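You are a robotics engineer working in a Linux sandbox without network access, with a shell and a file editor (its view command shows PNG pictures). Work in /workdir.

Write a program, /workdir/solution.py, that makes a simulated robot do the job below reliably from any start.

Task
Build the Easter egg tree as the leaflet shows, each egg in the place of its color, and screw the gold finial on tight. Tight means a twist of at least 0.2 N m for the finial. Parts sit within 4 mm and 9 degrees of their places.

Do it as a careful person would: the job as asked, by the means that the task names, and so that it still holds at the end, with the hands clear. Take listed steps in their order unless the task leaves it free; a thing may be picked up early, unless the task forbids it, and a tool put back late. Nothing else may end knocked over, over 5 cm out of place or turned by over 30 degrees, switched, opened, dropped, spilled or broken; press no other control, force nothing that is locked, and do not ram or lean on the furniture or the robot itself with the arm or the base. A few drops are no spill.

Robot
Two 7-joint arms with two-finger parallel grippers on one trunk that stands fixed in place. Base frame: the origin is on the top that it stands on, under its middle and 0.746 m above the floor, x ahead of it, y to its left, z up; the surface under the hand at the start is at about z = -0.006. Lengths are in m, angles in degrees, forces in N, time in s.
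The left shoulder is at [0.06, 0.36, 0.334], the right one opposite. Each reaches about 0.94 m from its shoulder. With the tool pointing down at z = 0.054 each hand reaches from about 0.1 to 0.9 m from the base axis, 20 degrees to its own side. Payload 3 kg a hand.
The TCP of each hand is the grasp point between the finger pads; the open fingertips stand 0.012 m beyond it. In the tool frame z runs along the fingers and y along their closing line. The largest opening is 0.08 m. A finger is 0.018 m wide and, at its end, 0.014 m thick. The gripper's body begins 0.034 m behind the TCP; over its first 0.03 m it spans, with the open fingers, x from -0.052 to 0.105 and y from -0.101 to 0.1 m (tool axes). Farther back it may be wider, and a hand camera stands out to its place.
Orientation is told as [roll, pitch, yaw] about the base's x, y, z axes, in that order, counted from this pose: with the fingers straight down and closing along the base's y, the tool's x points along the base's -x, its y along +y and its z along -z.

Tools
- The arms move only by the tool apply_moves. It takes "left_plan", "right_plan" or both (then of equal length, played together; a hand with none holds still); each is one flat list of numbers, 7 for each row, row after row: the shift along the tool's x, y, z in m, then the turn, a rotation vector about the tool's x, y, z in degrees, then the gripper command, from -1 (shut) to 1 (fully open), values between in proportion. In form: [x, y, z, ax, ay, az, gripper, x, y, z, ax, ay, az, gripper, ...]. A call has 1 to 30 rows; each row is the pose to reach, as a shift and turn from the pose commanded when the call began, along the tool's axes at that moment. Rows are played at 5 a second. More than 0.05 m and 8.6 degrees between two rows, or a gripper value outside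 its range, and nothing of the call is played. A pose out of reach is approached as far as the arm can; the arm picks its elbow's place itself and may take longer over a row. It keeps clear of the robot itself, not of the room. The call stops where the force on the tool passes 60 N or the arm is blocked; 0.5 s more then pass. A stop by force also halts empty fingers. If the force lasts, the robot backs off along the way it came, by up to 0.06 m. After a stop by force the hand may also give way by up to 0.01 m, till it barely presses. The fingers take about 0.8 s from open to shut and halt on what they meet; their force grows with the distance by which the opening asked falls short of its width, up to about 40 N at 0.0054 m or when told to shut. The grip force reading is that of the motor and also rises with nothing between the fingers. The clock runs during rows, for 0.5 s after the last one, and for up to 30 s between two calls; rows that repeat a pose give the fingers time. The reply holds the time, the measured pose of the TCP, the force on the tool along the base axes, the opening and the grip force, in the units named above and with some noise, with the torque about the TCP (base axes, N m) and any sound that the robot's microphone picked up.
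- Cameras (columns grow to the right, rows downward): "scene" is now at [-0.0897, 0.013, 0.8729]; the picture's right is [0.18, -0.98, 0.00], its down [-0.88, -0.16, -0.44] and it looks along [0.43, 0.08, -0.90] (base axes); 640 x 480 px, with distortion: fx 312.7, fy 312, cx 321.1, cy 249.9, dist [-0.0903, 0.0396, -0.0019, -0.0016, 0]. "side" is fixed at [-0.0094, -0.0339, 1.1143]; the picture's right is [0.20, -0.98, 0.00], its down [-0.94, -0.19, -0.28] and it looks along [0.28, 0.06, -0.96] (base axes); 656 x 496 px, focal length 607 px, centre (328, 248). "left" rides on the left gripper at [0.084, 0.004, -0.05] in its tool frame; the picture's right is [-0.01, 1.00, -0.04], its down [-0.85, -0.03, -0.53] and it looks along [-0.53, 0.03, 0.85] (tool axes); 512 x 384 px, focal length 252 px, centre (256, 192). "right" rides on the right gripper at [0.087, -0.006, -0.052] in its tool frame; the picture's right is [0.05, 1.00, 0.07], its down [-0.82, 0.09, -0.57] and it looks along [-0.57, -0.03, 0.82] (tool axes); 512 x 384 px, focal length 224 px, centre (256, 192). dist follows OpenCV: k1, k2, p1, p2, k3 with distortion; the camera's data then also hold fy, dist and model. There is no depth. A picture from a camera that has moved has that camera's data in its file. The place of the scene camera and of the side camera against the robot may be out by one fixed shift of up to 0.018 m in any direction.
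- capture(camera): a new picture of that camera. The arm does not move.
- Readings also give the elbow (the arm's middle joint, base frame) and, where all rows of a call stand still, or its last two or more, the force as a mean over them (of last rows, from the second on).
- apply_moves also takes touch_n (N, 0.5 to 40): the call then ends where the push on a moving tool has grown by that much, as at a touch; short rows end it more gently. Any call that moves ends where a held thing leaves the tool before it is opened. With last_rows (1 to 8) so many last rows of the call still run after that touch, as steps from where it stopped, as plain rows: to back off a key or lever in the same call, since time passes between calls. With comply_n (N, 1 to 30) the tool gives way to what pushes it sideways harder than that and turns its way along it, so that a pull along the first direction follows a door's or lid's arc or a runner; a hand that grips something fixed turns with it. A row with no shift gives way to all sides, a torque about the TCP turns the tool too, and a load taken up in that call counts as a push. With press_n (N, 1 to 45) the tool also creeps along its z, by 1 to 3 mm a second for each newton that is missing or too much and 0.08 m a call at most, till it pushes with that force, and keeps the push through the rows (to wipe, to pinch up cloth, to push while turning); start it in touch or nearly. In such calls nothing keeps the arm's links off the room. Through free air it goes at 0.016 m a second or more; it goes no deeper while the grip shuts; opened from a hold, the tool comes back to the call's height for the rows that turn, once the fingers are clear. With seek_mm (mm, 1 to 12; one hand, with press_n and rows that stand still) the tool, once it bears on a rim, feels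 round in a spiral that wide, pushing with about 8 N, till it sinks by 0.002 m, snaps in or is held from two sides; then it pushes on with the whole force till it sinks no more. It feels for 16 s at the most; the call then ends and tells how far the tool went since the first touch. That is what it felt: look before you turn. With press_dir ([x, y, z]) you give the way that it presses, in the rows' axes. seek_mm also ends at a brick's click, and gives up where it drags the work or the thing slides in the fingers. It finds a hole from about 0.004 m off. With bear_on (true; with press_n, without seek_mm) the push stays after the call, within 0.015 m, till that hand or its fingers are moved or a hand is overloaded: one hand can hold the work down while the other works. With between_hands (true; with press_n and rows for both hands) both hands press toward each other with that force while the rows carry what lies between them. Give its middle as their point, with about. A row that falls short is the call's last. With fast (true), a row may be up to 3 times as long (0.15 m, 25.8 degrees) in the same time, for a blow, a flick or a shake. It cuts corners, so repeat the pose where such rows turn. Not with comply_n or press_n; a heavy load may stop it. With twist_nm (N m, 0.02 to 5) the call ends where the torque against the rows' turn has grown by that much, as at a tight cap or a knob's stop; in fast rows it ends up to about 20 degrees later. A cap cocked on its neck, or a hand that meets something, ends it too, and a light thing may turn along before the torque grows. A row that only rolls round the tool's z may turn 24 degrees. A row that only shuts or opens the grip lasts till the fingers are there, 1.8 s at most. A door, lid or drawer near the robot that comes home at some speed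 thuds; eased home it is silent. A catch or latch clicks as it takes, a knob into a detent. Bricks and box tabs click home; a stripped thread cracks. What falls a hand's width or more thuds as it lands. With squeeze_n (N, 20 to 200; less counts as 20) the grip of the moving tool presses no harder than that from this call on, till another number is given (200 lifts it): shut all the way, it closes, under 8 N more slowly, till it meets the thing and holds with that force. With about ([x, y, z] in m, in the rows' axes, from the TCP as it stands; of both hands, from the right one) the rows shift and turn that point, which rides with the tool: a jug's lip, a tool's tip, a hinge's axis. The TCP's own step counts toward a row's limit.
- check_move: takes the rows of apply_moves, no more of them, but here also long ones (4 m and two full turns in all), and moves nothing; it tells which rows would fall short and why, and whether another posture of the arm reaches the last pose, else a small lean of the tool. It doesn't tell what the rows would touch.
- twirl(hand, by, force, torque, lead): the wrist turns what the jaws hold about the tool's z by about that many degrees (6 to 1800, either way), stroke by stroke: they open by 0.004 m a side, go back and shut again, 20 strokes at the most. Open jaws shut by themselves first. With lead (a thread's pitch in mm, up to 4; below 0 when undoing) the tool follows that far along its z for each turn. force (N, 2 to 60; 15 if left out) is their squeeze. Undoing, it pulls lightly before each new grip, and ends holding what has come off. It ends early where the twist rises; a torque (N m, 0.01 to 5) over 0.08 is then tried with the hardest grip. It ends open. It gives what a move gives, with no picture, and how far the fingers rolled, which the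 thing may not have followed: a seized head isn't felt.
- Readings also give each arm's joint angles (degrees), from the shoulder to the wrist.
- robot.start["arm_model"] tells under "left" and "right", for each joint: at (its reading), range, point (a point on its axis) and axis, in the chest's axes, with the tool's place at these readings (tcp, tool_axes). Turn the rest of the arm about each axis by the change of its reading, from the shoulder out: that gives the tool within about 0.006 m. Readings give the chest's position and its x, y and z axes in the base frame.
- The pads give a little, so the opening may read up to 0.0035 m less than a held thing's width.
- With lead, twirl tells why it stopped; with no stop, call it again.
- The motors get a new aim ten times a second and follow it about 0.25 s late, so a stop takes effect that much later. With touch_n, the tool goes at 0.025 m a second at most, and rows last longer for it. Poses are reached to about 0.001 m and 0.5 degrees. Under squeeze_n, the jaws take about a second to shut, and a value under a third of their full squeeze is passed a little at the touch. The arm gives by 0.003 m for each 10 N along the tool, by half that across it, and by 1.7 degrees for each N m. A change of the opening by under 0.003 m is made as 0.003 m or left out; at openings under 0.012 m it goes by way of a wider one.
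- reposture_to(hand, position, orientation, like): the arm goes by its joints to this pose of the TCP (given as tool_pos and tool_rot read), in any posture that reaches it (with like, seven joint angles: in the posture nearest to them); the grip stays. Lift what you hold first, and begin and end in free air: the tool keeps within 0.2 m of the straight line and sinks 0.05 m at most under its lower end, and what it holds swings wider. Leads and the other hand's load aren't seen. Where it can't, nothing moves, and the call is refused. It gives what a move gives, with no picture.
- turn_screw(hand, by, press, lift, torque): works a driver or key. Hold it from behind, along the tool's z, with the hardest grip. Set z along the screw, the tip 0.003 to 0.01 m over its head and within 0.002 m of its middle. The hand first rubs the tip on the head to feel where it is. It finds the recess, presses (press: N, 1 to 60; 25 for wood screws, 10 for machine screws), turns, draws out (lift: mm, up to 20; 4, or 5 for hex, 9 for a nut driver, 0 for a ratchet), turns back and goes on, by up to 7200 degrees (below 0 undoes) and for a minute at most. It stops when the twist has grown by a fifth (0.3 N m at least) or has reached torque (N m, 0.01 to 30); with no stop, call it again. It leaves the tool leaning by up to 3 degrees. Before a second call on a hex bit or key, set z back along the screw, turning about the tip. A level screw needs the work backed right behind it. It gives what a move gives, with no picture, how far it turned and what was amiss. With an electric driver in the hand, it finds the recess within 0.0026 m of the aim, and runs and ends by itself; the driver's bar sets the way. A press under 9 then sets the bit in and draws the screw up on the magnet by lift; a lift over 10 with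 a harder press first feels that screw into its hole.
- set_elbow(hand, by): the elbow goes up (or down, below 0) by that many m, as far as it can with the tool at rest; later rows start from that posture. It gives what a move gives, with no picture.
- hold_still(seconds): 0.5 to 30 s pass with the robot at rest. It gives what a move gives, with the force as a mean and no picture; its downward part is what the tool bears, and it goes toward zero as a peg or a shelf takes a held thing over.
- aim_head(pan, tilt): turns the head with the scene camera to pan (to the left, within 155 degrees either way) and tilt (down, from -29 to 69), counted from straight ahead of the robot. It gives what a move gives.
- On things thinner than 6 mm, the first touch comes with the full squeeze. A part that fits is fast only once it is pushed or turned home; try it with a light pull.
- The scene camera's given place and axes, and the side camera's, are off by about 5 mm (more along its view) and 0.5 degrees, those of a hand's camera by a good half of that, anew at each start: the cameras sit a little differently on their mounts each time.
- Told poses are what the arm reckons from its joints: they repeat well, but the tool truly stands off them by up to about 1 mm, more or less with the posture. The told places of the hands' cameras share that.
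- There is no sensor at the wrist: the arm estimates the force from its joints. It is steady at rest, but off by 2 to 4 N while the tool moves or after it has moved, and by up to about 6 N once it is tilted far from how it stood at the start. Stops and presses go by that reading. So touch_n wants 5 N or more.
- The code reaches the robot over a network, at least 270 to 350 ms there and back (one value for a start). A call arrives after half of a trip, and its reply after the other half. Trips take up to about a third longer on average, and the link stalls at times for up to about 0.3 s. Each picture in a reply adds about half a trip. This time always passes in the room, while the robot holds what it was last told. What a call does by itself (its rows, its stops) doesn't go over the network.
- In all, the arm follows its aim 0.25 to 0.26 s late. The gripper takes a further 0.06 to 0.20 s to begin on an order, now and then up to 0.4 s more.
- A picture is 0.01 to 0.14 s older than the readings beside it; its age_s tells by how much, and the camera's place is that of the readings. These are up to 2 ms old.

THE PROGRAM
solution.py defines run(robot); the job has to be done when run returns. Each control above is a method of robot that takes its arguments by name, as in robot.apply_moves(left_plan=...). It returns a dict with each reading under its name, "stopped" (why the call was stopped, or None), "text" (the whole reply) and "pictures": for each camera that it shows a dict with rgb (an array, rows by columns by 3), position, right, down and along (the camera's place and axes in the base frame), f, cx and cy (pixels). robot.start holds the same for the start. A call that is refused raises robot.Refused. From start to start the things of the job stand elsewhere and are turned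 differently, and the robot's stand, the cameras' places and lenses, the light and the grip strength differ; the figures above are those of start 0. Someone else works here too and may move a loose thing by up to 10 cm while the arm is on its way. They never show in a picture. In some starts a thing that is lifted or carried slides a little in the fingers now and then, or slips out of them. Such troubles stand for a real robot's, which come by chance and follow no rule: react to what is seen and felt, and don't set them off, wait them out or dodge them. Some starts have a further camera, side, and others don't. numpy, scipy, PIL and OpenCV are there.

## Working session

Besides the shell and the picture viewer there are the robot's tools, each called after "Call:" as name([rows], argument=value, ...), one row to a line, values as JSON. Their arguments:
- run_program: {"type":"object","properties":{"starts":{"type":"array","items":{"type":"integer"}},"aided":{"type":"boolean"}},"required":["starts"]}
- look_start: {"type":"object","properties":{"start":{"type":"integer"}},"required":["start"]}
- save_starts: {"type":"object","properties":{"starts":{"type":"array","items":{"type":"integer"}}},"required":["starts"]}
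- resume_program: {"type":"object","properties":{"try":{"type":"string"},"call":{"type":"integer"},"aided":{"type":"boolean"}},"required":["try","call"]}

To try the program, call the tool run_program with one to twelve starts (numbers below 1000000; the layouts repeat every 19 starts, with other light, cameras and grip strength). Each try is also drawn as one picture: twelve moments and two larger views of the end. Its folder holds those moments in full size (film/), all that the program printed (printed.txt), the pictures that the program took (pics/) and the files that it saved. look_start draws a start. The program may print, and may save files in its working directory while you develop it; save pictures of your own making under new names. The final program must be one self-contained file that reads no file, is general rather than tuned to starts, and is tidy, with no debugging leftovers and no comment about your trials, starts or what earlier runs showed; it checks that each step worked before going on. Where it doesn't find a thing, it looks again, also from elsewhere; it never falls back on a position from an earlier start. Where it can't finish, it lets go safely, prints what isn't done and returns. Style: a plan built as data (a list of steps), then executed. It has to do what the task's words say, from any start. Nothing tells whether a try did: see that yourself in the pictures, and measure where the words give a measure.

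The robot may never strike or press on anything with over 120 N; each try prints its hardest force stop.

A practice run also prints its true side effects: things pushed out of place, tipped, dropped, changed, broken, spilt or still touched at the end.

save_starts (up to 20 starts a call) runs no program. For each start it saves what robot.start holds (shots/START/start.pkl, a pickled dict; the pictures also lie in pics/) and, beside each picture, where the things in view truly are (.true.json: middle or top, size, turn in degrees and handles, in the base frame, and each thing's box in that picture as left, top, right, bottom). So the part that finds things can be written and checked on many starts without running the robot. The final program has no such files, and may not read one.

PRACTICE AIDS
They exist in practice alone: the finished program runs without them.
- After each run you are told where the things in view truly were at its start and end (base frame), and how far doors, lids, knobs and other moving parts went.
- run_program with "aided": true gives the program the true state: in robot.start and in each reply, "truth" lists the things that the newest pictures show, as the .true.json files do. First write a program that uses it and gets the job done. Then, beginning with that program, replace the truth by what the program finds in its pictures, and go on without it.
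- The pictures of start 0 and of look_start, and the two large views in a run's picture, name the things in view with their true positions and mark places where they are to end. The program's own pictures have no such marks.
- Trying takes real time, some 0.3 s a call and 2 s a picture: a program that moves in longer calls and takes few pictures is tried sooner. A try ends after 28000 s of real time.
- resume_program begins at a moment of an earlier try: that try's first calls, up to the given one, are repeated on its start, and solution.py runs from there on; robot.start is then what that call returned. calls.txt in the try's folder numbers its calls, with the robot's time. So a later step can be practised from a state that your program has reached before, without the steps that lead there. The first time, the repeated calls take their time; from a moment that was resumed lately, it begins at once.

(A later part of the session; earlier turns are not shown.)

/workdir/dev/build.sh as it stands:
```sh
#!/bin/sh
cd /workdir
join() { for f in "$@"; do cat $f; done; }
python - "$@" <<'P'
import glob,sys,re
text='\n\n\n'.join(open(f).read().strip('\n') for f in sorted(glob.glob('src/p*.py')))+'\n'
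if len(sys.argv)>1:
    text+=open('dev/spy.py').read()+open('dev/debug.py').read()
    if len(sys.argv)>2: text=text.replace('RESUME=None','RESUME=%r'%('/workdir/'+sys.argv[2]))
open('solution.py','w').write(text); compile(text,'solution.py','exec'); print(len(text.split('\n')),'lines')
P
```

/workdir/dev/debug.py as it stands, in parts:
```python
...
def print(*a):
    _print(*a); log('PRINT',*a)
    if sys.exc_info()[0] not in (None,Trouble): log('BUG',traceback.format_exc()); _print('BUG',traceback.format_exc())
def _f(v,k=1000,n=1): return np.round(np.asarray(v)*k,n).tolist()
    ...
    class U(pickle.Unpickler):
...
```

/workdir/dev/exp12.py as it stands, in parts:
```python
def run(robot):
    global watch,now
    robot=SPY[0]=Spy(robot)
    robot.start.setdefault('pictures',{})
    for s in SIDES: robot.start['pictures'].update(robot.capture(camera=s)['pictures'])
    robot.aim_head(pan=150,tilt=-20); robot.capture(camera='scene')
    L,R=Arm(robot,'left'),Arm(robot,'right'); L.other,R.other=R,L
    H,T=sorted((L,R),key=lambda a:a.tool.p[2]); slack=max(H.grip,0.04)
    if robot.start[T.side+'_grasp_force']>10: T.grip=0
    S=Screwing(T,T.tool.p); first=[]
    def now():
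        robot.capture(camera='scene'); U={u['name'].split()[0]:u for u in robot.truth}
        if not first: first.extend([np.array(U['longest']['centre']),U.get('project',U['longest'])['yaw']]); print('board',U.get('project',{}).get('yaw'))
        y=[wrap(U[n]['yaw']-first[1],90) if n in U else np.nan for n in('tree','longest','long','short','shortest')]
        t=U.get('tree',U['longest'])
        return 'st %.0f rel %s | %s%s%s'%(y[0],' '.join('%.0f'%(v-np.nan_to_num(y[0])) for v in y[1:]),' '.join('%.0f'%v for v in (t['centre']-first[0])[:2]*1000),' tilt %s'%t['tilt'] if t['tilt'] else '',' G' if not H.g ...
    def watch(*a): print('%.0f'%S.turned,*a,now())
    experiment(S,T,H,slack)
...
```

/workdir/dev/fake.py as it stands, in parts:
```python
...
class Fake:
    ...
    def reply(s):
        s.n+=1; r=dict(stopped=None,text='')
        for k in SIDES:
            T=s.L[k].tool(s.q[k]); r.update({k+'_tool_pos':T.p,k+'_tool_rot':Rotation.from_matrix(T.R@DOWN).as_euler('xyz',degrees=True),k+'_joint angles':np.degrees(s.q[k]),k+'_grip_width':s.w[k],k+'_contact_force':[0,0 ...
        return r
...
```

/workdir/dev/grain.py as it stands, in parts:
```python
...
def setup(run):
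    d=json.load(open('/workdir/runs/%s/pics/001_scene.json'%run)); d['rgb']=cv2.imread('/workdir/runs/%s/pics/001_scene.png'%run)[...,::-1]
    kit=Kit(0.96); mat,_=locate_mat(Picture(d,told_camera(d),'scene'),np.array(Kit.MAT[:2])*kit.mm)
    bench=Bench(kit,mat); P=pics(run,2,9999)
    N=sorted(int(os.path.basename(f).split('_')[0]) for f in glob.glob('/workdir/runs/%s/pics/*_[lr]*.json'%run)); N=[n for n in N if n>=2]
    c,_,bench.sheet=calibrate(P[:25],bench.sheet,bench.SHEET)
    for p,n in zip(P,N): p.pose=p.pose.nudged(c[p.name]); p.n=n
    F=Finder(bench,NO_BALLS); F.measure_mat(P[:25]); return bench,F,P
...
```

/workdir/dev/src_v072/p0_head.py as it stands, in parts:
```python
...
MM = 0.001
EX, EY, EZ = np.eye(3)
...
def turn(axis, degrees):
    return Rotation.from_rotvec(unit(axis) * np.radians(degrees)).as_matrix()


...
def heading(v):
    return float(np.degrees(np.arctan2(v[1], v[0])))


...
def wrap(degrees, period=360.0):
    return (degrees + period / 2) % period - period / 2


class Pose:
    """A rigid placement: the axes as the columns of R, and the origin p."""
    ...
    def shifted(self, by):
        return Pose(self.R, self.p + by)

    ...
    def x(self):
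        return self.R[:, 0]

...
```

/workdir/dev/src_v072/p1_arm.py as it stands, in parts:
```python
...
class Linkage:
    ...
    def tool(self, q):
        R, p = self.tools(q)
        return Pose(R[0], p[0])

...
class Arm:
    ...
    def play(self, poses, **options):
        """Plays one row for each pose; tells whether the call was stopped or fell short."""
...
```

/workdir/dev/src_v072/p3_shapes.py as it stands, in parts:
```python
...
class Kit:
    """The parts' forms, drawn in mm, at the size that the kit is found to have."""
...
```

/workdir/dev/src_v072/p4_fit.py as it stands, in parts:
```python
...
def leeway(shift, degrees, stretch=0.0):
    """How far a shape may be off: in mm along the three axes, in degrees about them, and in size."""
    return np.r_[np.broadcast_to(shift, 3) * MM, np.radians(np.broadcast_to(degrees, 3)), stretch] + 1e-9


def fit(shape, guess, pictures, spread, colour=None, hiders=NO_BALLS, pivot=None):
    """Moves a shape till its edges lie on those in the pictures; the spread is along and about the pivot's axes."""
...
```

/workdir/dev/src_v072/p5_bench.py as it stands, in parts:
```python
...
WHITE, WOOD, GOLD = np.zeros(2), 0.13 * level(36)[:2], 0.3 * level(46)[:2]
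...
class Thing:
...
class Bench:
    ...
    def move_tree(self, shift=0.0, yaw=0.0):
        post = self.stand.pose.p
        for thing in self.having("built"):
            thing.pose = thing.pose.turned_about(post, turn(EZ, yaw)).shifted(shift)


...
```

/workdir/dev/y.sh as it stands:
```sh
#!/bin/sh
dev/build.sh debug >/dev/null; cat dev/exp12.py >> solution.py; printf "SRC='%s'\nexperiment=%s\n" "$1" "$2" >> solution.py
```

Call:
resume_program(try="072_start215", call=441, aided=true)

```text
start 215: the program ran to its end; ended at 1005 s after 140 calls; force stops 0; side effects: the hand isn't clear of et egg2; picture: runs/077_start215/film.png
truly, at the start (base frame, m): longest branch middle [0.327, 0.301, 0.027], turned 98.0 degrees; spacer bead middle [0.491, -0.166, 0.019], turned -145.0 degrees; pink peg egg middle [0.437, -0.236, 0.027], turned -34.0 degrees; blue peg egg middle [0.349, -0.367, 0.013], turned 177.0 degrees; long branch middle [0.43, 0.318, 0.027], turned 94.0 degrees; spacer bead middle [0.198, 0.197, 0.019], turned -60.0 degrees; yellow peg egg middle [0.525, -0.034, 0.016], turned 44.0 degrees; green peg egg middle [0.576, -0.239, 0.013], turned 76.0 degrees; short branch middle [0.248, 0.294, 0.027], turned 86.0 degrees; spacer bead middle [0.524, -0.3, 0.019], turned 35.0 degrees; blue peg egg middle [0.315, -0.071, 0.027], turned 175.0 degrees; pink peg egg middle [0.205, 0.29, 0.027], turned 96.0 degrees; shortest branch middle [0.377, 0.292, 0.027], turned 93.0 degrees; spacer bead middle [0.205, -0.142, 0.019], turned 161.0 degrees; green peg egg middle [0.293, -0.154, 0.027], turned 21.0 degrees; yellow peg egg middle [0.351, -0.141, 0.027], turned 173.0 degrees
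truly, at the end (base frame, m): longest branch middle [0.374, 0.065, 0.061], turned 100.0 degrees; spacer bead middle [0.374, 0.065, 0.109], turned -60.0 degrees; blue peg egg middle [0.349, -0.367, 0.013], turned 177.0 degrees; long branch middle [0.374, 0.065, 0.096], turned -170.0 degrees; spacer bead middle [0.374, 0.065, 0.18], turned 61.0 degrees; short branch middle [0.374, 0.065, 0.132], turned 99.0 degrees; spacer bead middle [0.374, 0.065, 0.074], turned 162.0 degrees; blue peg egg middle [0.315, -0.071, 0.027], turned 175.0 degrees; pink peg egg middle [0.205, 0.29, 0.027], turned 96.0 degrees; shortest branch middle [0.374, 0.065, 0.167], turned 9.0 degrees; spacer bead middle [0.374, 0.065, 0.145], turned 44.0 degrees; green peg egg middle [0.293, -0.154, 0.027], turned 21.0 degrees; finial middle [0.374, 0.065, 0.215], turned 71.0 degrees; tree stand middle [0.374, 0.065, 0.103], turned -80.0 degrees; project board middle [0.34, 0.063, 0.008], turned -85.0 degrees; leaflet middle [0.623, 0.089, 0.131], turned -85.0 degrees
board -85.0
0 st 0 rel 0 0 0 0 | 1 0
262 R 0.05 F -2 5 28 st 0 rel 0 0 0 0 | 1 -1
530 R -0.05 F -2 6 29 st 0 rel 0 0 0 0 | 1 -1
798 R -0.02 F -3 4 27 st 0 rel 0 -1 0 0 | 1 -1
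1066 R -0.06 F -4 4 27 st 0 rel 0 0 0 0 | 1 -1
1334 R 0.08 F -4 4 26 st 0 rel 0 -1 0 0 | 1 -1
1533 R 0.08 F -6 5 30 st 3 rel 0 -1 0 -1 | 1 -2
1803 R -0.09 F -6 7 30 st 3 rel 0 -1 0 -1 | 1 -2
2071 R 0.02 F -5 2 28 st 3 rel 0 -1 0 -1 | 1 -2
2199 R 0.50 F -6 1 28 st 9 rel 0 -1 -1 -1 | 1 -1
2215 R 0.71 F -2 3 28 st 6 rel 0 0 0 -1 | 2 -2
2223 R 0.71 F -0 3 28 st 6 rel 0 0 0 -1 | 2 -2
2239 R 0.72 F -2 0 26 st 6 rel 0 -1 -1 -1 | 2 -2
2255 R 0.75 F -2 1 24 st 5 rel 0 0 -1 -1 | 2 -2
The finial takes 0.72 N m after 6.3 turns.
True
```

Call:
resume_program(try="073_start222", call=420, aided=true)

```text
start 222: the program ran to its end; ended at 927 s after 143 calls; force stops 0; side effects: the hand isn't clear of et finial; picture: runs/078_start222/film.png
truly, at the start (base frame, m): longest branch middle [0.347, 0.275, 0.027], turned 93.0 degrees; spacer bead middle [0.365, -0.072, 0.019], turned 14.0 degrees; pink peg egg middle [0.55, -0.352, 0.019], turned 111.0 degrees; blue peg egg middle [0.515, -0.015, 0.027], turned 139.0 degrees; long branch middle [0.462, 0.291, 0.027], turned 103.0 degrees; spacer bead middle [0.194, -0.093, 0.011], turned 27.0 degrees; yellow peg egg middle [0.36, -0.236, 0.027], turned 64.0 degrees; green peg egg middle [0.23, -0.155, 0.027], turned 152.0 degrees; short branch middle [0.279, 0.284, 0.027], turned 99.0 degrees; spacer bead middle [0.168, 0.162, 0.011], turned -103.0 degrees; blue peg egg middle [0.51, -0.293, 0.027], turned 104.0 degrees; pink peg egg middle [0.498, -0.362, 0.019], turned 100.0 degrees; shortest branch middle [0.404, 0.29, 0.027], turned 89.0 degrees; spacer bead middle [0.194, 0.227, 0.019], turned 3.0 degrees; green peg egg middle [0.383, -0.32, 0.027], turned 90.0 degrees; yellow peg egg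 middle [0.521, -0.143, 0.027], turned -5.0 degrees
truly, at the end (base frame, m): longest branch middle [0.392, 0.049, 0.061], turned 91.0 degrees; spacer bead middle [0.391, 0.049, 0.111], turned -122.0 degrees; pink peg egg middle [0.55, -0.352, 0.019], turned 111.0 degrees; blue peg egg middle [0.44, -0.147, 0.027], turned 154.0 degrees; long branch middle [0.391, 0.049, 0.098], turned -179.0 degrees; spacer bead middle [0.391, 0.049, 0.184], turned -136.0 degrees; yellow peg egg middle [0.36, -0.236, 0.027], turned 64.0 degrees; green peg egg middle [0.23, -0.155, 0.027], turned 152.0 degrees; short branch middle [0.391, 0.05, 0.134], turned -92.0 degrees; spacer bead middle [0.391, 0.05, 0.148], turned 25.0 degrees; blue peg egg middle [0.51, -0.293, 0.027], turned 104.0 degrees; pink peg egg middle [0.498, -0.362, 0.019], turned 100.0 degrees; shortest branch middle [0.391, 0.05, 0.171], turned -1.0 degrees; spacer bead middle [0.391, 0.049, 0.075], turned 133.0 degrees; green peg egg middle [0.383, -0.32, 0.027], turned 90.0 degrees; yellow peg egg middle [0.521, -0.143, 0.027], turned -5.0 degrees
board None
0 st nan rel 0 0 -2 -4 | 0 0
202 R -0.14 F -6 7 30 st nan rel 0 0 -2 -3 | 0 0
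473 R -0.17 F -5 5 25 st nan rel -1 0 -3 -4 | 1 0
624 R 0.10 F -2 9 30 st nan rel -1 -1 -3 -3 | 4 0
897 R 0.05 F 7 -0 26 st nan rel -4 -3 -6 -6 | 5 -2
1169 R -0.10 F 5 -2 26 st nan rel -7 -6 -8 -7 | 5 -3
1441 R 0.07 F 7 -0 23 st nan rel -7 -7 -9 -8 | 4 -4
1712 R -0.06 F 2 -4 26 st nan rel -7 -7 -9 -8 | 4 -3
1915 R 0.71 F -6 -2 28 st nan rel -2 -1 -4 -2 | 1 -4
1931 R 1.09 F -3 -3 26 st nan rel -2 -1 -4 -3 | 1 -4
1947 R 0.50 F -3 3 25 st nan rel -4 -4 -6 -5 | 1 -1
1955 R 0.56 F -5 7 28 st nan rel -4 -4 -7 -6 | 1 -1
1971 R 0.32 F -6 5 26 st nan rel -5 -4 -7 -6 | 2 0
1979 R 0.73 F -7 7 32 st nan rel -5 -5 -8 -7 | 2 0
1983 R 0.93 F -8 6 31 st nan rel -5 -5 -8 -7 | 3 0
The finial takes 0.73 N m after 5.5 turns.
True
```

```bash
cd /workdir
cat > dev/g5.py <<'E'
"""branch yaws against the mat from windows of pictures of an unaided run"""
from dev.grain import *
run=sys.argv[1]; bench,F,P=setup(run); kit=bench.kit
br=[Thing('b%d'%t,s,WHITE) for t,s in enumerate(kit.branches)]; be=[Thing('bead',kit.bead,WOOD) for _ in br]
for t,(b,e) in enumerate(zip(br,be)):
    top=Kit.COLLAR+t*Kit.PITCH+Kit.BAR
    b.pose=bench.stand.pose@Pose(turn(EZ,90*(t+1)),(top-Kit.BAR/2)*EZ*kit.mm); e.pose=bench.stand.pose@Pose(np.eye(3),(top*kit.mm+kit.bead.foot)*EZ); b.state=e.state='built'
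bench.things=br+be
if len(sys.argv)==2:
    L=[l.split() for l in open('runs/%s/calls.txt'%run)]; C=[int(l[0]) for l in L if l[3]=='capture']
    print([(p.n,C[p.n-1],p.name[0],round(p.pose.p[2],2)) for p in P if 290<C[p.n-1]<620])
for w in sys.argv[2:]:
    lo,hi=map(int,w.split('-')); Q=[p for p in P if lo<=p.n<=hi]
    f=F.fit(bench.stand,Q,leeway((4,4,0.5),0)); bench.move_tree(f.pose.p-bench.stand.pose.p)
    fs=[F.fit(b,Q,leeway((1.2,1.2,0.8),(0.4,0.4,4))) for b in br]
    print(w,f.pose.p*1000,*['%.1f(%.2f)'%(wrap(heading(x.pose.x)-heading(bench.mat.x),90),x.support) for x in fs])
E
python -m dev.g5 073_start222; python -m dev.g5 072_start215
```

```text
Traceback (most recent call last):
  File "<frozen runpy>", line 203, in _run_module_as_main
  File "<frozen runpy>", line 88, in _run_code
  File "/workdir/dev/g5.py", line 11, in <module>
    print([(p.n,C[p.n-1],p.name[0],round(p.pose.p[2],2)) for p in P if 290<C[p.n-1]<620])
                                                                           ~^^^^^^^
IndexError: list index out of range
Traceback (most recent call last):
  File "/workdir/dev/g5.py", line 11, in <module>
    print([(p.n,C[p.n-1],p.name[0],round(p.pose.p[2],2)) for p in P if 290<C[p.n-1]<620])
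                                                                           ~^^^^^^^
IndexError: list index out of range
```

```bash
cd /workdir && sed -i 's/print(\[(p.n,C.*$/print(len(C),len(P),[(p.n,p.name[0],round(float(p.pose.p[2]),2)) for p in P if 320<p.n<640])/' dev/g5.py && python -m dev.g5 073_start222; python -m dev.g5 072_start215; grep capture runs/073_start222/calls.txt | awk '$1>300&&$1<620{printf $1" "}'
```

```text
158 157 [(323, 'r', 0.25), (326, 'r', 0.31), (331, 'l', 0.12), (335, 'l', 0.05), (342, 'l', 0.29), (344, 'l', 0.29), (349, 'l', 0.23), (352, 'l', 0.2), (356, 'l', 0.25), (362, 'l', 0.15), (365, 'l', 0.09), (377, 'l', 0.35), (379, 'l', 0.34), (385, 'l', 0.26), (388, 'l', 0.31), (391, 'l', 0.32), (393, 'l', 0.32), (397, 'l', 0.32), (409, 'l', 0.1), (412, 'l', 0.03), (425, 'l', 0.18), (434, 'l', 0.18), (439, 'l', 0.15), (442, 'l', 0.08), (448, 'l', 0.34), (450, 'l', 0.34), (457, 'l', 0.28), (462, 'r', 0.21)]
180 179 [(328, 'l', 0.32), (330, 'l', 0.32), (333, 'l', 0.23), (336, 'l', 0.29), (342, 'l', 0.11), (345, 'l', 0.04), (352, 'l', 0.28), (354, 'l', 0.28), (357, 'l', 0.21), (360, 'l', 0.18), (364, 'l', 0.24), (372, 'r', 0.16), (375, 'r', 0.09), (383, 'r', 0.34), (385, 'r', 0.34), (391, 'r', 0.25), (394, 'r', 0.31), (397, 'r', 0.32), (399, 'r', 0.32), (403, 'r', 0.32), (407, 'r', 0.22), (418, 'r', 0.32), (420, 'r', 0.32), (424, 'r', 0.32), (430, 'r', 0.1), (433, 'r', 0.03), (444, 'r', 0.18), (452, 'r', 0.17), (459, 'l', 0.15), (463, 'l', 0.08), (470, 'l', 0.33), (472, 'l', 0.33), (476, 'l', 0.28), (481, 'r', 0.21)]
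302 307 310 313 319 322 333 335 341 344 347 349 352 363 366 379 387 392 395 401 403 409 414 595 597 600 605 608 617 619 
```

```bash
cd /workdir && python -m dev.g5 073_start222 377-379 385-388 391-397 391-391 393-393 397-397 448-450 457-457 462-462; python -m dev.g5 072_start215 397-403 418-424 470-472 476-476 481-481
```

```text
377-379 [386.959  50.081   5.239] 0.6(0.75) 1.1(0.65) 1.7(0.62) 2.4(0.57)
385-388 [387.33   49.986   5.199] 0.5(0.75) 0.9(0.62) 1.5(0.64) 2.1(0.43)
391-397 [388.028  48.764   5.989] 0.4(0.74) 1.0(0.66) 1.5(0.61) 2.3(0.52)
391-391 [387.698  47.834   5.587] 0.5(0.85) 1.2(0.71) 1.7(0.72) 2.4(0.70)
393-393 [388.906  48.801   5.056] 0.6(0.82) 1.1(0.69) 1.8(0.74) 2.3(0.52)
397-397 [387.56   50.62    4.833] 0.5(0.81) 1.0(0.74) 1.5(0.73) 2.2(0.54)
448-450 [388.086  49.144   5.025] 0.5(0.75) 1.2(0.73) 1.6(0.66) 2.4(0.57)
457-457 [388.574  49.199   5.294] 0.4(0.81) 0.8(0.67) -1.7(0.77) -3.8(0.46)
462-462 [388.197  51.083   6.481] 0.2(0.79) 0.5(0.61) -2.0(0.72) -0.0(0.00)
397-403 [373.193  67.027   6.219] 2.0(0.67) 1.0(0.61) 1.1(0.65) 0.9(0.47)
418-424 [373.095  67.059   6.265] -0.1(0.66) 0.0(0.63) 0.3(0.65) -0.1(0.48)
470-472 [373.13   66.998   6.133] 0.0(0.71) -0.2(0.61) 0.2(0.63) 0.0(0.45)
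476-476 [373.392  67.932   5.912] -0.1(0.71) -0.2(0.57) 0.2(0.67) 0.3(0.42)
481-481 [372.996  68.395   6.189] -0.3(0.59) -0.1(0.57) 0.2(0.59) -0.0(0.00)
```

```bash
cd /workdir && python - <<'E'
import cv2,numpy as np
a=[cv2.imread('runs/073_start222/pics/%s.png'%n) for n in('450_left','457_left','462_right')]
cv2.imwrite('/tmp/a.png',np.hstack(a))
E
awk '$1>=400&&$1<=411' runs/073_start222/calls.txt; grep -n "def feel" -A14 src/p1_arm.py; grep -n "def trim" -A9 src/p1_arm.py
```

```text
400 675.4 s reposture_to
401 675.8 s capture
402 677.3 s apply_moves
403 677.6 s capture
404 679.8 s apply_moves
405 680.8 s apply_moves
406 681.9 s apply_moves
407 683.7 s apply_moves
408 685.2 s apply_moves
409 685.5 s capture
410 687.8 s apply_moves
411 689.9 s reposture_to
447:    def feel(self, goal, touch=6.0, step=0.005):
448-        """A slow straight move that ends at a touch; tells whether it did. A touch counts when it repeats."""
449-        for attempt in range(5):
450-            before = self.tool.p
451-            if not self.play(densify([self.aim, goal], step, 3)[1:], touch_n=touch):
452-                return False
453-            if attempt and length(self.tool.p - before) < 1.2 * MM:
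454-                break
455-        return True
456-
457-    def open_to(self, width):
458-        self.grip = width
459-        self.play([self.aim])
460-
461-    def shut(self, squeeze):
438:    def trim(self, pose):
439-        """Makes up for what the tool is still short of a pose, unless something is in its way."""
440-        for _ in range(2):
441-            if length(pose.p - self.tool.p) > 0.35 * MM or self.tool.angle_to(pose) > 0.6:
442-                self.play([self.aim @ self.tool.inv @ pose])
443-            if length(self.reply[self.side + "_contact_force"]) > 9:
444-                self.play([self.tool])
445-                return
446-
447-    def feel(self, goal, touch=6.0, step=0.005):
```

View /tmp/a.png

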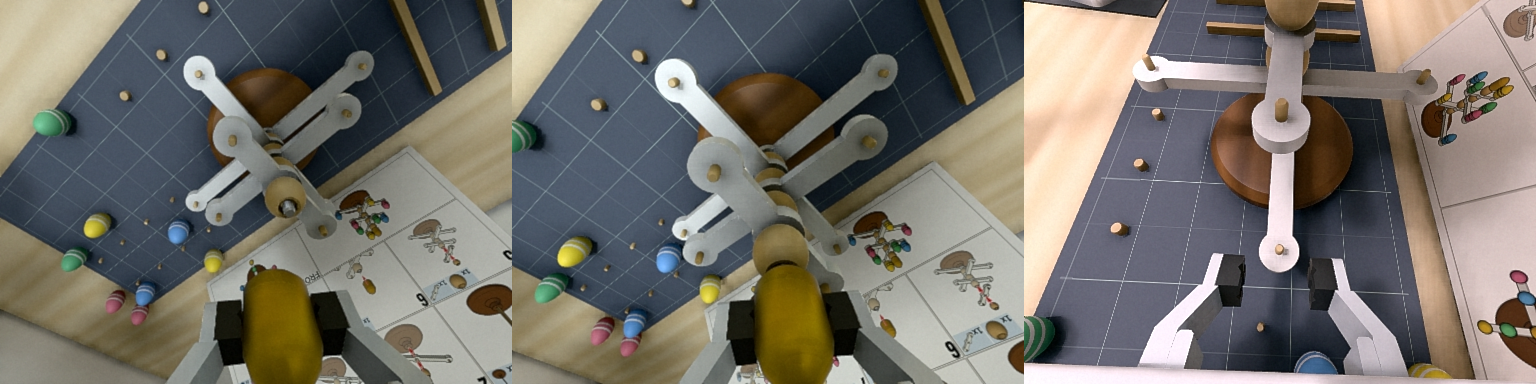

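```bash
cd /workdir && cat >> dev/exp12.py <<'E'
def sink(S,T,H,slack,step=1,n=16):
    R=SPY[0]; last=None
    for k in range(n):
        s=now(); U={u['name'].split()[0]:u for u in R.truth}; top=max((u for u in R.truth if 'bead' in u['name']),key=lambda u:u['centre'][2])
        print(_f(T.tool.p),T.reply[T.side+'_contact_force'],s,_f(top['centre'],n=0),top['yaw'],top['tilt'],[(_f(U[n]['centre'],n=0),U[n]['tilt']) for n in('finial',) if n in U])
        T.play([T.aim.shifted(-step*MM*EZ)])
        if T.reply[T.side+'_contact_force'][2]>14: break
E
dev/y.sh 073_start222 sink
```

```text
(no output)
```

Call:
resume_program(try="073_start222", call=406, aided=true)

```text
start 222: the program ran to its end; ended at 712 s after 36 calls; force stops 0; side effects: et finial is still touched; picture: runs/079_start222/film.png
truly, at the start (base frame, m): longest branch middle [0.347, 0.275, 0.027], turned 93.0 degrees; spacer bead middle [0.365, -0.072, 0.019], turned 14.0 degrees; pink peg egg middle [0.55, -0.352, 0.019], turned 111.0 degrees; blue peg egg middle [0.515, -0.015, 0.027], turned 139.0 degrees; long branch middle [0.462, 0.291, 0.027], turned 103.0 degrees; spacer bead middle [0.194, -0.093, 0.011], turned 27.0 degrees; yellow peg egg middle [0.36, -0.236, 0.027], turned 64.0 degrees; green peg egg middle [0.23, -0.155, 0.027], turned 152.0 degrees; short branch middle [0.279, 0.284, 0.027], turned 99.0 degrees; spacer bead middle [0.168, 0.162, 0.011], turned -103.0 degrees; blue peg egg middle [0.51, -0.293, 0.027], turned 104.0 degrees; pink peg egg middle [0.498, -0.362, 0.019], turned 100.0 degrees; shortest branch middle [0.404, 0.29, 0.027], turned 89.0 degrees; spacer bead middle [0.194, 0.227, 0.019], turned 3.0 degrees; green peg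 egg middle [0.383, -0.32, 0.027], turned 90.0 degrees; yellow peg egg middle [0.521, -0.143, 0.027], turned -5.0 degrees
truly, at the end (base frame, m): longest branch middle [0.388, 0.049, 0.061], turned 97.0 degrees; spacer bead middle [0.387, 0.049, 0.111], turned -113.0 degrees; pink peg egg middle [0.55, -0.352, 0.019], turned 111.0 degrees; blue peg egg middle [0.44, -0.147, 0.027], turned 154.0 degrees; long branch middle [0.387, 0.049, 0.098], turned -173.0 degrees; spacer bead middle [0.388, 0.049, 0.184], turned -123.0 degrees; yellow peg egg middle [0.36, -0.236, 0.027], turned 64.0 degrees; green peg egg middle [0.23, -0.155, 0.027], turned 152.0 degrees; short branch middle [0.387, 0.049, 0.134], turned -82.0 degrees; spacer bead middle [0.387, 0.049, 0.147], turned 40.0 degrees; blue peg egg middle [0.51, -0.293, 0.027], turned 104.0 degrees; pink peg egg middle [0.498, -0.362, 0.019], turned 100.0 degrees; shortest branch middle [0.388, 0.049, 0.17], turned 8.0 degrees; spacer bead middle [0.388, 0.049, 0.075], turned 139.0 degrees; green peg egg middle [0.383, -0.32, 0.027], turned 90.0 degrees; yellow peg egg middle [0.521, -0.143, 0.027], turned -5.0 degrees
board None
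[436.9, -320.1, 334.6] [-1.2, -0.9, 0.7] st nan rel 0 0 1 1 | 0 0 [388.0, 49.0, 184.0] -123.0 0 []
[436.6, -320.2, 333.5] [-1.2, -1.6, 0.8] st nan rel 0 0 1 1 | 0 0 [388.0, 49.0, 184.0] -123.0 0 []
[436.4, -320.2, 332.6] [-0.9, -1.0, 1.2] st nan rel 0 0 1 1 | 0 0 [388.0, 49.0, 184.0] -123.0 0 []
[436.7, -320.1, 331.3] [-0.6, -0.8, 0.9] st nan rel 0 0 1 1 | 0 0 [388.0, 49.0, 184.0] -123.0 0 []
[436.6, -320.2, 330.6] [-0.8, -0.2, 1.0] st nan rel 0 0 1 1 | 0 0 [388.0, 49.0, 184.0] -123.0 0 []
[436.7, -320.1, 329.4] [-0.1, 0.6, 1.2] st nan rel 0 0 1 1 | 0 0 [388.0, 49.0, 184.0] -123.0 0 []
[436.8, -320.0, 328.3] [-0.1, -0.4, 1.5] st nan rel 0 0 1 1 | 0 0 [388.0, 49.0, 184.0] -123.0 0 []
[436.8, -320.3, 327.2] [0.5, -0.6, 0.6] st nan rel 0 0 1 1 | 0 0 [388.0, 49.0, 184.0] -123.0 0 []
[436.8, -320.1, 326.4] [-0.5, -0.7, 0.3] st nan rel 0 0 1 1 | 0 0 [388.0, 49.0, 184.0] -123.0 0 []
[437.0, -320.0, 325.2] [-1.3, -0.3, -0.3] st nan rel 0 0 1 1 | 0 0 [388.0, 49.0, 184.0] -123.0 0 []
[436.6, -320.2, 324.5] [0.3, -0.6, -0.3] st nan rel 0 0 1 1 | 0 0 [388.0, 49.0, 184.0] -123.0 0 []
[436.9, -320.1, 323.1] [-0.4, -1.4, -1.2] st nan rel 0 0 1 1 | 0 0 [388.0, 49.0, 184.0] -123.0 0 []
[436.9, -320.4, 322.2] [-0.8, -1.7, -1.3] st nan rel 0 0 1 1 | 0 0 [388.0, 49.0, 184.0] -123.0 0 []
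[436.8, -320.2, 321.1] [-0.9, -1.0, -2.1] st nan rel 0 0 1 1 | 0 0 [388.0, 49.0, 184.0] -123.0 0 []
[436.9, -320.1, 320.2] [0.6, -0.8, -1.0] st nan rel 0 0 1 1 | 0 0 [388.0, 49.0, 184.0] -123.0 0 []
[436.9, -320.2, 319.3] [0.2, 0.0, -0.2] st nan rel 0 0 1 1 | 0 0 [388.0, 49.0, 184.0] -123.0 0 []
```

```bash
cd /workdir && sed -i 's/H,T=sorted((L,R),key=lambda a:a.tool.p\[2\])/T,H=sorted((L,R),key=lambda a:abs(a.tool.p[2]-0.23))/' dev/exp12.py && dev/y.sh 073_start222 sink
```

```text
(no output)
```

Call:
resume_program(try="073_start222", call=406, aided=true)

```text
start 222: the program ran to its end; ended at 704 s after 26 calls; force stops 0; side effects: et finial is still touched; picture: runs/080_start222/film.png
truly, at the start (base frame, m): longest branch middle [0.347, 0.275, 0.027], turned 93.0 degrees; spacer bead middle [0.365, -0.072, 0.019], turned 14.0 degrees; pink peg egg middle [0.55, -0.352, 0.019], turned 111.0 degrees; blue peg egg middle [0.515, -0.015, 0.027], turned 139.0 degrees; long branch middle [0.462, 0.291, 0.027], turned 103.0 degrees; spacer bead middle [0.194, -0.093, 0.011], turned 27.0 degrees; yellow peg egg middle [0.36, -0.236, 0.027], turned 64.0 degrees; green peg egg middle [0.23, -0.155, 0.027], turned 152.0 degrees; short branch middle [0.279, 0.284, 0.027], turned 99.0 degrees; spacer bead middle [0.168, 0.162, 0.011], turned -103.0 degrees; blue peg egg middle [0.51, -0.293, 0.027], turned 104.0 degrees; pink peg egg middle [0.498, -0.362, 0.019], turned 100.0 degrees; shortest branch middle [0.404, 0.29, 0.027], turned 89.0 degrees; spacer bead middle [0.194, 0.227, 0.019], turned 3.0 degrees; green peg egg middle [0.383, -0.32, 0.027], turned 90.0 degrees; yellow peg egg middle [0.521, -0.143, 0.027], turned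 -5.0 degrees
truly, at the end (base frame, m): longest branch middle [0.389, 0.048, 0.061], turned 97.0 degrees; spacer bead middle [0.388, 0.048, 0.111], turned -116.0 degrees; pink peg egg middle [0.55, -0.352, 0.019], turned 111.0 degrees; blue peg egg middle [0.44, -0.147, 0.027], turned 154.0 degrees; long branch middle [0.389, 0.048, 0.098], turned -173.0 degrees; spacer bead middle [0.388, 0.048, 0.184], turned -134.0 degrees; yellow peg egg middle [0.36, -0.236, 0.027], turned 64.0 degrees; green peg egg middle [0.23, -0.155, 0.027], turned 152.0 degrees; short branch middle [0.389, 0.048, 0.134], turned -85.0 degrees; spacer bead middle [0.389, 0.048, 0.147], turned 32.0 degrees; blue peg egg middle [0.51, -0.293, 0.027], turned 104.0 degrees; pink peg egg middle [0.498, -0.362, 0.019], turned 100.0 degrees; shortest branch middle [0.389, 0.048, 0.171], turned 4.0 degrees; spacer bead middle [0.388, 0.049, 0.075], turned 138.0 degrees; green peg egg middle [0.383, -0.32, 0.027], turned 90.0 degrees; yellow peg egg middle [0.521, -0.143, 0.027], turned -5.0 degrees
board None
[387.8, 47.8, 230.7] [-1.2, 0.8, -1.2] st nan rel 0 0 1 1 | 0 0 [388.0, 49.0, 184.0] -123.0 0 []
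[388.0, 48.0, 229.4] [-0.9, 0.9, -1.2] st nan rel 0 0 1 1 | 0 0 [388.0, 49.0, 184.0] -123.0 0 []
[388.1, 48.1, 228.3] [-0.7, 1.0, -0.7] st nan rel 0 0 1 1 | 0 0 [388.0, 49.0, 184.0] -123.0 0 []
[388.1, 47.9, 227.4] [-1.5, 1.1, 0.0] st nan rel 0 0 1 1 | 0 0 [388.0, 49.0, 184.0] -123.0 0 []
[388.0, 47.9, 227.5] [-1.5, 1.1, 0.1] st nan rel 0 0 1 1 | 0 0 [388.0, 49.0, 184.0] -123.0 0 []
[388.0, 48.2, 226.6] [-2.0, 0.5, 2.2] st nan rel -1 0 -2 -3 | 1 -1 [387.0, 48.0, 184.0] -134.0 0 []
[388.0, 48.2, 226.6] [-2.4, 0.8, 5.3] st nan rel -1 0 -2 -3 | 1 -1 [387.0, 48.0, 184.0] -134.0 0 []
[388.1, 48.1, 226.6] [-3.4, 2.0, 7.7] st nan rel -1 0 -2 -3 | 1 -1 [387.0, 48.0, 184.0] -134.0 0 []
[388.2, 48.0, 226.6] [-4.0, 2.4, 10.0] st nan rel -1 0 -2 -3 | 1 -1 [388.0, 48.0, 184.0] -134.0 0 []
[388.4, 47.9, 226.6] [-4.4, 3.0, 12.4] st nan rel 0 0 -2 -3 | 1 -1 [388.0, 48.0, 184.0] -134.0 0 []
[388.5, 47.8, 226.6] [-4.3, 2.8, 12.1] st nan rel 0 0 -2 -3 | 1 -1 [388.0, 48.0, 184.0] -134.0 0 []
```

```bash
cd /workdir && cp dev/solution_v072.py solution.py; grep -h "The finial takes" runs/0[3-7]*/printed.txt | awk '{print $8}' | sort | uniq -c | tr '\n' ' '; echo; sed -n '/^class Finder/,$p' src/p5_bench.py; sed -n '/def search/,/^$/p' src/p6_eyes.py; sed -n '/def move_tree/,/^$/p;/def obstacles/,/^$/p' src/p5_bench.py; sed -n '/def travel/,/^$/p;/def park/,/^$/p' src/p1_arm.py
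```

```text
      1 4.6       3 4.9       1 5.0       2 5.1       2 5.4       6 5.5       5 5.6       5 5.7       5 5.8       4 5.9       1 6.0       3 6.1       5 6.2       5 6.3       1 6.5       6 6.6 
class Finder:
    """Finds and measures things in pictures, and keeps the bench's record up to date."""

    SURE = 0.38  # the support from which a thing counts as seen

    def __init__(self, bench, robot_balls):
        self.bench, self.robot_balls = bench, robot_balls

    def hiders(self, without=()):
        return np.vstack([self.robot_balls, self.bench.balls(without)])

    def views_of(self, point, pictures, without=(), count=4):
        """The nearest of the pictures that have a point in plain view."""
        hiders, point = self.hiders(without), point[None]
        clear = [picture for picture in pictures
                 if picture.sees(picture.project(point))[0] and not hidden_by(hiders, picture.pose.p, point)[0]]
        return sorted(clear, key=lambda picture: length(picture.pose.p - point[0]))[:count]

    def fit(self, thing, pictures, spread, guess=None, pivot=None):
        return fit(thing.shape, guess or thing.pose, pictures, spread, thing.colour, self.hiders([thing]), pivot)

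    def measure_mat(self, pictures):
        """Gives the kit its size, and the mat and the stand their places; tells whether that worked."""
        bench = self.bench
        colour = np.median(tint(blend(pictures, lattice(bench.mat, (-0.12, -0.35), (0.12, 0.35), 0.01))[0]), axis=(0, 1))
        best, kit = Fit(bench.mat), bench.kit
        for scale in (0.96, 0.92, 1.0, 1.04, 0.88):
            found = best
            for spread in leeway((12, 12, 6), (0, 0, 1), 0.02), leeway(3, (0, 0, 0.4), 0.006):
                found = fit(Kit(scale).mat, found.pose, pictures, spread, colour)
                scale *= found.stretch
            if found.support > best.support:
                best, kit = found, Kit(scale)
        bench.lay_out(kit, best.pose)
        stand = self.fit(bench.stand, pictures, leeway((4, 4, 2), 0))
        bench.mat.p[2], bench.stand.pose = stand.pose.p[2], stand.pose
        return min(best.support, stand.support) > self.SURE

    def read_leaflet(self, pictures):
        """From the view from above: for each branch, its heading and the colours at its two ends. None if unread."""
        sheet, cell, drawn_at, shrink = self.bench.sheet, 0.8 * MM, np.array([0.103, 0.047]), 0.284 * MM
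        low = drawn_at - (0.13, 0.06)
        colours, _ = blend(self.views_of(sheet((*drawn_at, 0)), pictures, count=5), lattice(sheet, low, 2 * drawn_at - low, cell))
        colours = cv2.GaussianBlur(colours, (0, 0), 1.5)
        tints, cells = tint(colours / np.percentile(colours, 80)), np.indices(colours.shape[:2]).transpose(1, 2, 0)
        vivid = np.minimum(length(tints), 0.15)

        def shown(image, offsets):
            return np.array([resample(image, (cells + offset[:2] * shrink / cell)[..., ::-1], cv2.INTER_LINEAR,
                                      cv2.BORDER_CONSTANT) for offset in offsets])

        between = np.vstack([circle(4, phase) for phase in (0.35, 0.5, 0.65)])
        disc = shown(colours.mean(-1), between * 88).mean(0) - shown(colours.mean(-1), between * 68).mean(0)
        middle = np.unravel_index(np.argmax(disc), disc.shape)
        if disc[middle] < 0.3 * np.percentile(colours, 80):
            return None
        self.bench.sheet = sheet.shifted(sheet.x * (low[0] + middle[0] * cell - drawn_at[0]))
        layouts = [[first + 90 * (k % 2) for k in range(len(Kit.PEG_RADII))] for first in (0, 90)]
        dots = [[end * radius * level(yaw) for radius, yaw in zip(Kit.PEG_RADII, yaws) for end in (1, -1)] for yaws in layouts]
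        clearness = [shown(vivid, offsets)[:, middle[0], middle[1]] for offsets in dots]
        best = int(np.argmax(np.mean(clearness, axis=1)))
        if clearness[best].min() < 0.05:
            return None
        return list(zip(layouts[best], shown(tints, dots[best])[:, middle[0], middle[1]].reshape(-1, 2, 2)))

    def round_spots(self, pictures, height):
        """(centre, pictures of it, tint) for each round outline that no known thing accounts for."""
        bench, radius = self.bench, self.bench.kit.bead.radius
        centres = lattice(bench.mat, *bench.TABLE, 2.5 * MM)
        centres[..., 2] = bench.floor(centres) + height * bench.kit.mm
        score = roundness(pictures, centres, radius)
        peaks = (score == cv2.dilate(score, np.ones((13, 13)))) & (score > 0.15)
        found = centres[peaks][np.argsort(-score[peaks])]
        unknown = Obstacles(balls=[bench.balls()]).gap(found) > 0.4 * radius
        found = found[unknown & (box_gap(bench.furniture().boxes, found) > -0.015)]
        views = [self.views_of(centre, pictures) for centre in found[:60]]
        return [(centre, seen, ball_colour(seen, centre, radius)) for centre, seen in zip(found, views) if seen]

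    def recognise(self, shape, centre, views, colour, without=()):
        """The way of standing or lying in which a round shape fits best at a spot."""
        hiders = self.hiders(without)

        def lying(yaw, lean):
            guess = Pose(turn(EZ, yaw) @ turn(EY, lean), centre) @ Pose(p=-shape.waist * EZ)
            return fit(shape, guess, views, leeway((3, 3, 2), (10, 10, 20)), colour, hiders)

        standing = max((fit(shape, Pose(p=centre + shift - shape.waist * EZ), views, leeway((3, 3, 2.5), 0), colour, hiders)
                        for shift in (0, *6 * MM * circle(5))), key=Fit.evidence)
        best = max((lying(yaw, 95) for yaw in range(0, 180 if shape.kind == "bead" else 360, 45)), key=Fit.evidence)
        best = max(best, lying(0, 0), *(lying(heading(best.pose.z) + flip, 60) for flip in (0, 180)), key=Fit.evidence)
        if abs(best.pose.z[2]) > 0.8 and standing.evidence() > 0.6 * best.evidence():
            return standing
        return max(standing, best, key=Fit.evidence)

    def find_branches(self, spots, pictures):
        """A branch shows as white round ends and a white round middle. Its pegs are faint; in doubt they point up."""
        ends = [centre for centre, _, colour in spots if length(colour) < 0.06]
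        for thing in [thing for thing in self.bench.having("lost") if thing.kind == "branch"]:
            radius, fits = thing.shape.peg[0], []
            for a, b in itertools.combinations(ends, 2):
                spans = ((a + b) / 2, 2 * radius), (a, radius), (b, radius)
                for middle in [middle for middle, span in spans if abs(length(b - a) - span) < 8 * MM]:
                    guess = Pose(turn(EZ, heading(b - a)) @ turn(EY, angle_between(b - a, EZ) - 90), middle)
                    bar, views = guess(np.linspace(-radius * EX, radius * EX, 16)), self.views_of(middle, pictures, count=5)
                    if views and np.mean(length(tint(blend(views, bar)[0])) < 0.05) > 0.7:
                        fits += [self.fit(thing, views, leeway((3, 3, 5), (6, 3, 2)), guess @ Pose(turn(EX, roll)), guess)
                                 for roll in (0, 180)]
            found = max(fits, key=lambda one: one.evidence() + 3 * one.pose.z[2], default=None)
            if found and found.support > self.SURE + 0.1:
                thing.pose, thing.state = found.pose, "loose"

    def find_round_things(self, spots):
        things = [thing for thing in self.bench.things if thing.kind != "branch"]
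        lost = [thing for thing in things if thing.state == "lost"]
        taken, wanted = Obstacles(balls=[self.bench.balls()]), list(lost)
        merits, fits, furniture = np.zeros((len(lost), len(spots))), {}, self.bench.furniture()
        for k, (centre, views, colour) in enumerate(spots):
            alike = [thing for thing in things
                     if hue_gap(thing.colour, colour) < 28 and length(colour) > 0.3 * length(thing.colour)]
            afloat = (taken + furniture + self.bench.ground()).gap(centre[None])[0] > 24 * MM
            if not set(alike) & set(wanted) or taken.gap(centre[None])[0] < 6 * MM or afloat:
                continue
            fits[k] = {shape: self.recognise(shape, centre, views, colour) for shape in {thing.shape for thing in alike}}
            shape, best = max(fits[k].items(), key=lambda pair: pair[1].evidence())
            in_furniture = (box_gap(furniture.boxes, best.pose(shape.balls[:, :3])) - shape.balls[:, 3]).min() < -6 * MM
            if best.support > self.SURE and best.evidence() > 12 and not in_furniture:
                taken += Obstacles(balls=[placed(best.pose, shape.balls)])
                match = next((thing for thing in wanted if thing in alike and thing.shape is shape), None)
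                wanted = [thing for thing in wanted if thing is not match]
                evidence = np.array([fits[k][thing.shape].evidence() if thing in alike else 0 for thing in lost])
                merits[:, k] = evidence * (evidence > 0.6 * best.evidence()) * evidence / best.evidence()
        for row, k in zip(*linear_sum_assignment(-merits)):
            if merits[row, k] > 0:
                thing, found = lost[row], fits[k][lost[row].shape]
                thing.pose = found.pose
                if found.evidence() > 25 and np.sum(found.by_view > self.SURE) > 1:
                    thing.state, thing.colour = "loose", spots[k][2]

    def find_lost(self, pictures, heights=(16,)):
        """Looks for all lost things in these pictures, their middles so many mm above the floor."""
        spots = []
        for height in heights:
            if self.bench.having("lost"):
                spots.append(self.round_spots(pictures, height))
                self.find_branches(sum(spots, []), pictures)
                self.find_round_things(spots[-1])
        return not self.bench.having("lost")

    def look_again(self, thing, picture):
        """Measures a loose thing anew; it is lost if the picture shows its place without it. Tells whether it is still there."""
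        degrees = 1 if thing.kind == "branch" else 0 if thing.upright else (0.7, 0.7, 3)
        found = max((self.fit(thing, [picture], leeway((mm, mm, 0.8), degrees)) for mm in (3, 1)), key=Fit.evidence)
        if found.support > self.SURE:
            thing.pose = found.pose
        elif found.count > 20:
            thing.doubt(even_again=found.support < self.SURE / 2)
        return thing.state == "loose"

    def check_neighbours(self, thing, picture):
        """Notices when things near this one are no longer where they were."""
        for other in self.bench.having("loose"):
            near = other is not thing and length(other.pose.p - picture.pose.p) < 0.25
            if near and self.views_of(other.pose.p, [picture], [other]):
                found = self.fit(other, [picture], leeway(2, 1))
                if found.count > 40 and found.support < 0.25:
                    other.state = "lost"

    def in_hand(self, thing, picture, tool):
        """Measures how a thing sits in the fingers, and blanks it out of the picture. Tells whether it was made out."""
        pivot = Pose(tool.R, tool.p if thing.kind == "branch" else thing.pose(thing.shape.waist * EZ))
        colour = None if thing.kind == "branch" else thing.colour
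        found = fit(thing.shape, thing.pose, [picture], leeway((1, 0.3, 0.7), (0.4, 0.7, 0.4)), colour, pivot=pivot)
        degrees, pitches = (2, 7, 2), (-42, -21, 0, 21, 42)
        if thing.kind == "branch":
            degrees, pitches = (1, 4, 0.5), (-26, -16, -6, 0, 6, 16)
        elif thing.kind != "bead" and angle_between(thing.pose.z, picture.pose.p - pivot.p) < 25:
            degrees, pitches = 0.5, (0,)  # seen from its tip, it shows nothing of how it is turned
        guesses = [thing.pose.turned_about(pivot.p, turn(tool.y, pitch)).shifted(tool.R @ (x, 0, z) * MM)
                   for pitch in pitches for x, z in ((0, 0), (5, 0), (-5, 0), (0, 5))]
        guesses.append(tool @ squared(thing.shape, tool.inv @ thing.pose))
        fits = [fit(thing.shape, guess, [picture], leeway((2.5, 0.4, 2.5), degrees), colour, pivot=pivot) for guess in guesses]
        better = [slid for slid in fits if slid.support - found.support > 0.05 + min(slid.pose.angle_to(thing.pose), 24) / 200]
        found = max(better, key=Fit.evidence, default=found)
        if found.support > self.SURE:
            thing.pose = found.pose
        for _, piece in thing.shape.pieces:
            points = thing.pose(piece)
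            picture.cover(points[picture.pose.local(points)[:, 2] > 0.01])
        return found.support > self.SURE
    def search(self):
        """Looks on till all lost things are found. What stays unseen is given up."""
        pictures = []
        if self.bench.having("lost"):
            for more in self.further_looks():
                pictures += more
                if pictures and self.finder.find_lost(pictures, (16, 28, 42)):
                    return
        for thing in self.bench.having("lost"):
            print(f"A {thing.name} is nowhere to be seen.")
            thing.state = "gone"
    def obstacles(self, without=(), ground=True):
        found = self.furniture() + Obstacles(balls=[self.balls(without)]) + (self.ground() if ground else Obstacles())
        if not self.surveyed:
            found += Obstacles(balls=[swollen(self.stand.balls(), 0.02)])
        if not self.surveyed or self.having("lost"):
            found += Obstacles([Box((-1, -1, -1), (1, 1, 0.05), self.mat)])
        return found

    def move_tree(self, shift=0.0, yaw=0.0):
        post = self.stand.pose.p
        for thing in self.having("built"):
            thing.pose = thing.pose.turned_about(post, turn(EZ, yaw)).shifted(shift)

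    def travel(self, goal):
        """Goes to a posture through free air; the other arm makes room first."""
        if not self.other.staying:
            self.other.park()
        self.parked = False
        for q in Route(self, goal, self.surroundings()).find():
            self.trail = self.trail[-8:] + [q]
            self.sweep_to(q)

    def park(self):
        if not self.parked:
            stayed, self.other.staying = self.other.staying, True
            try:
                self.travel(self.rest)
            finally:
                self.other.staying = stayed
            self.parked = True
```

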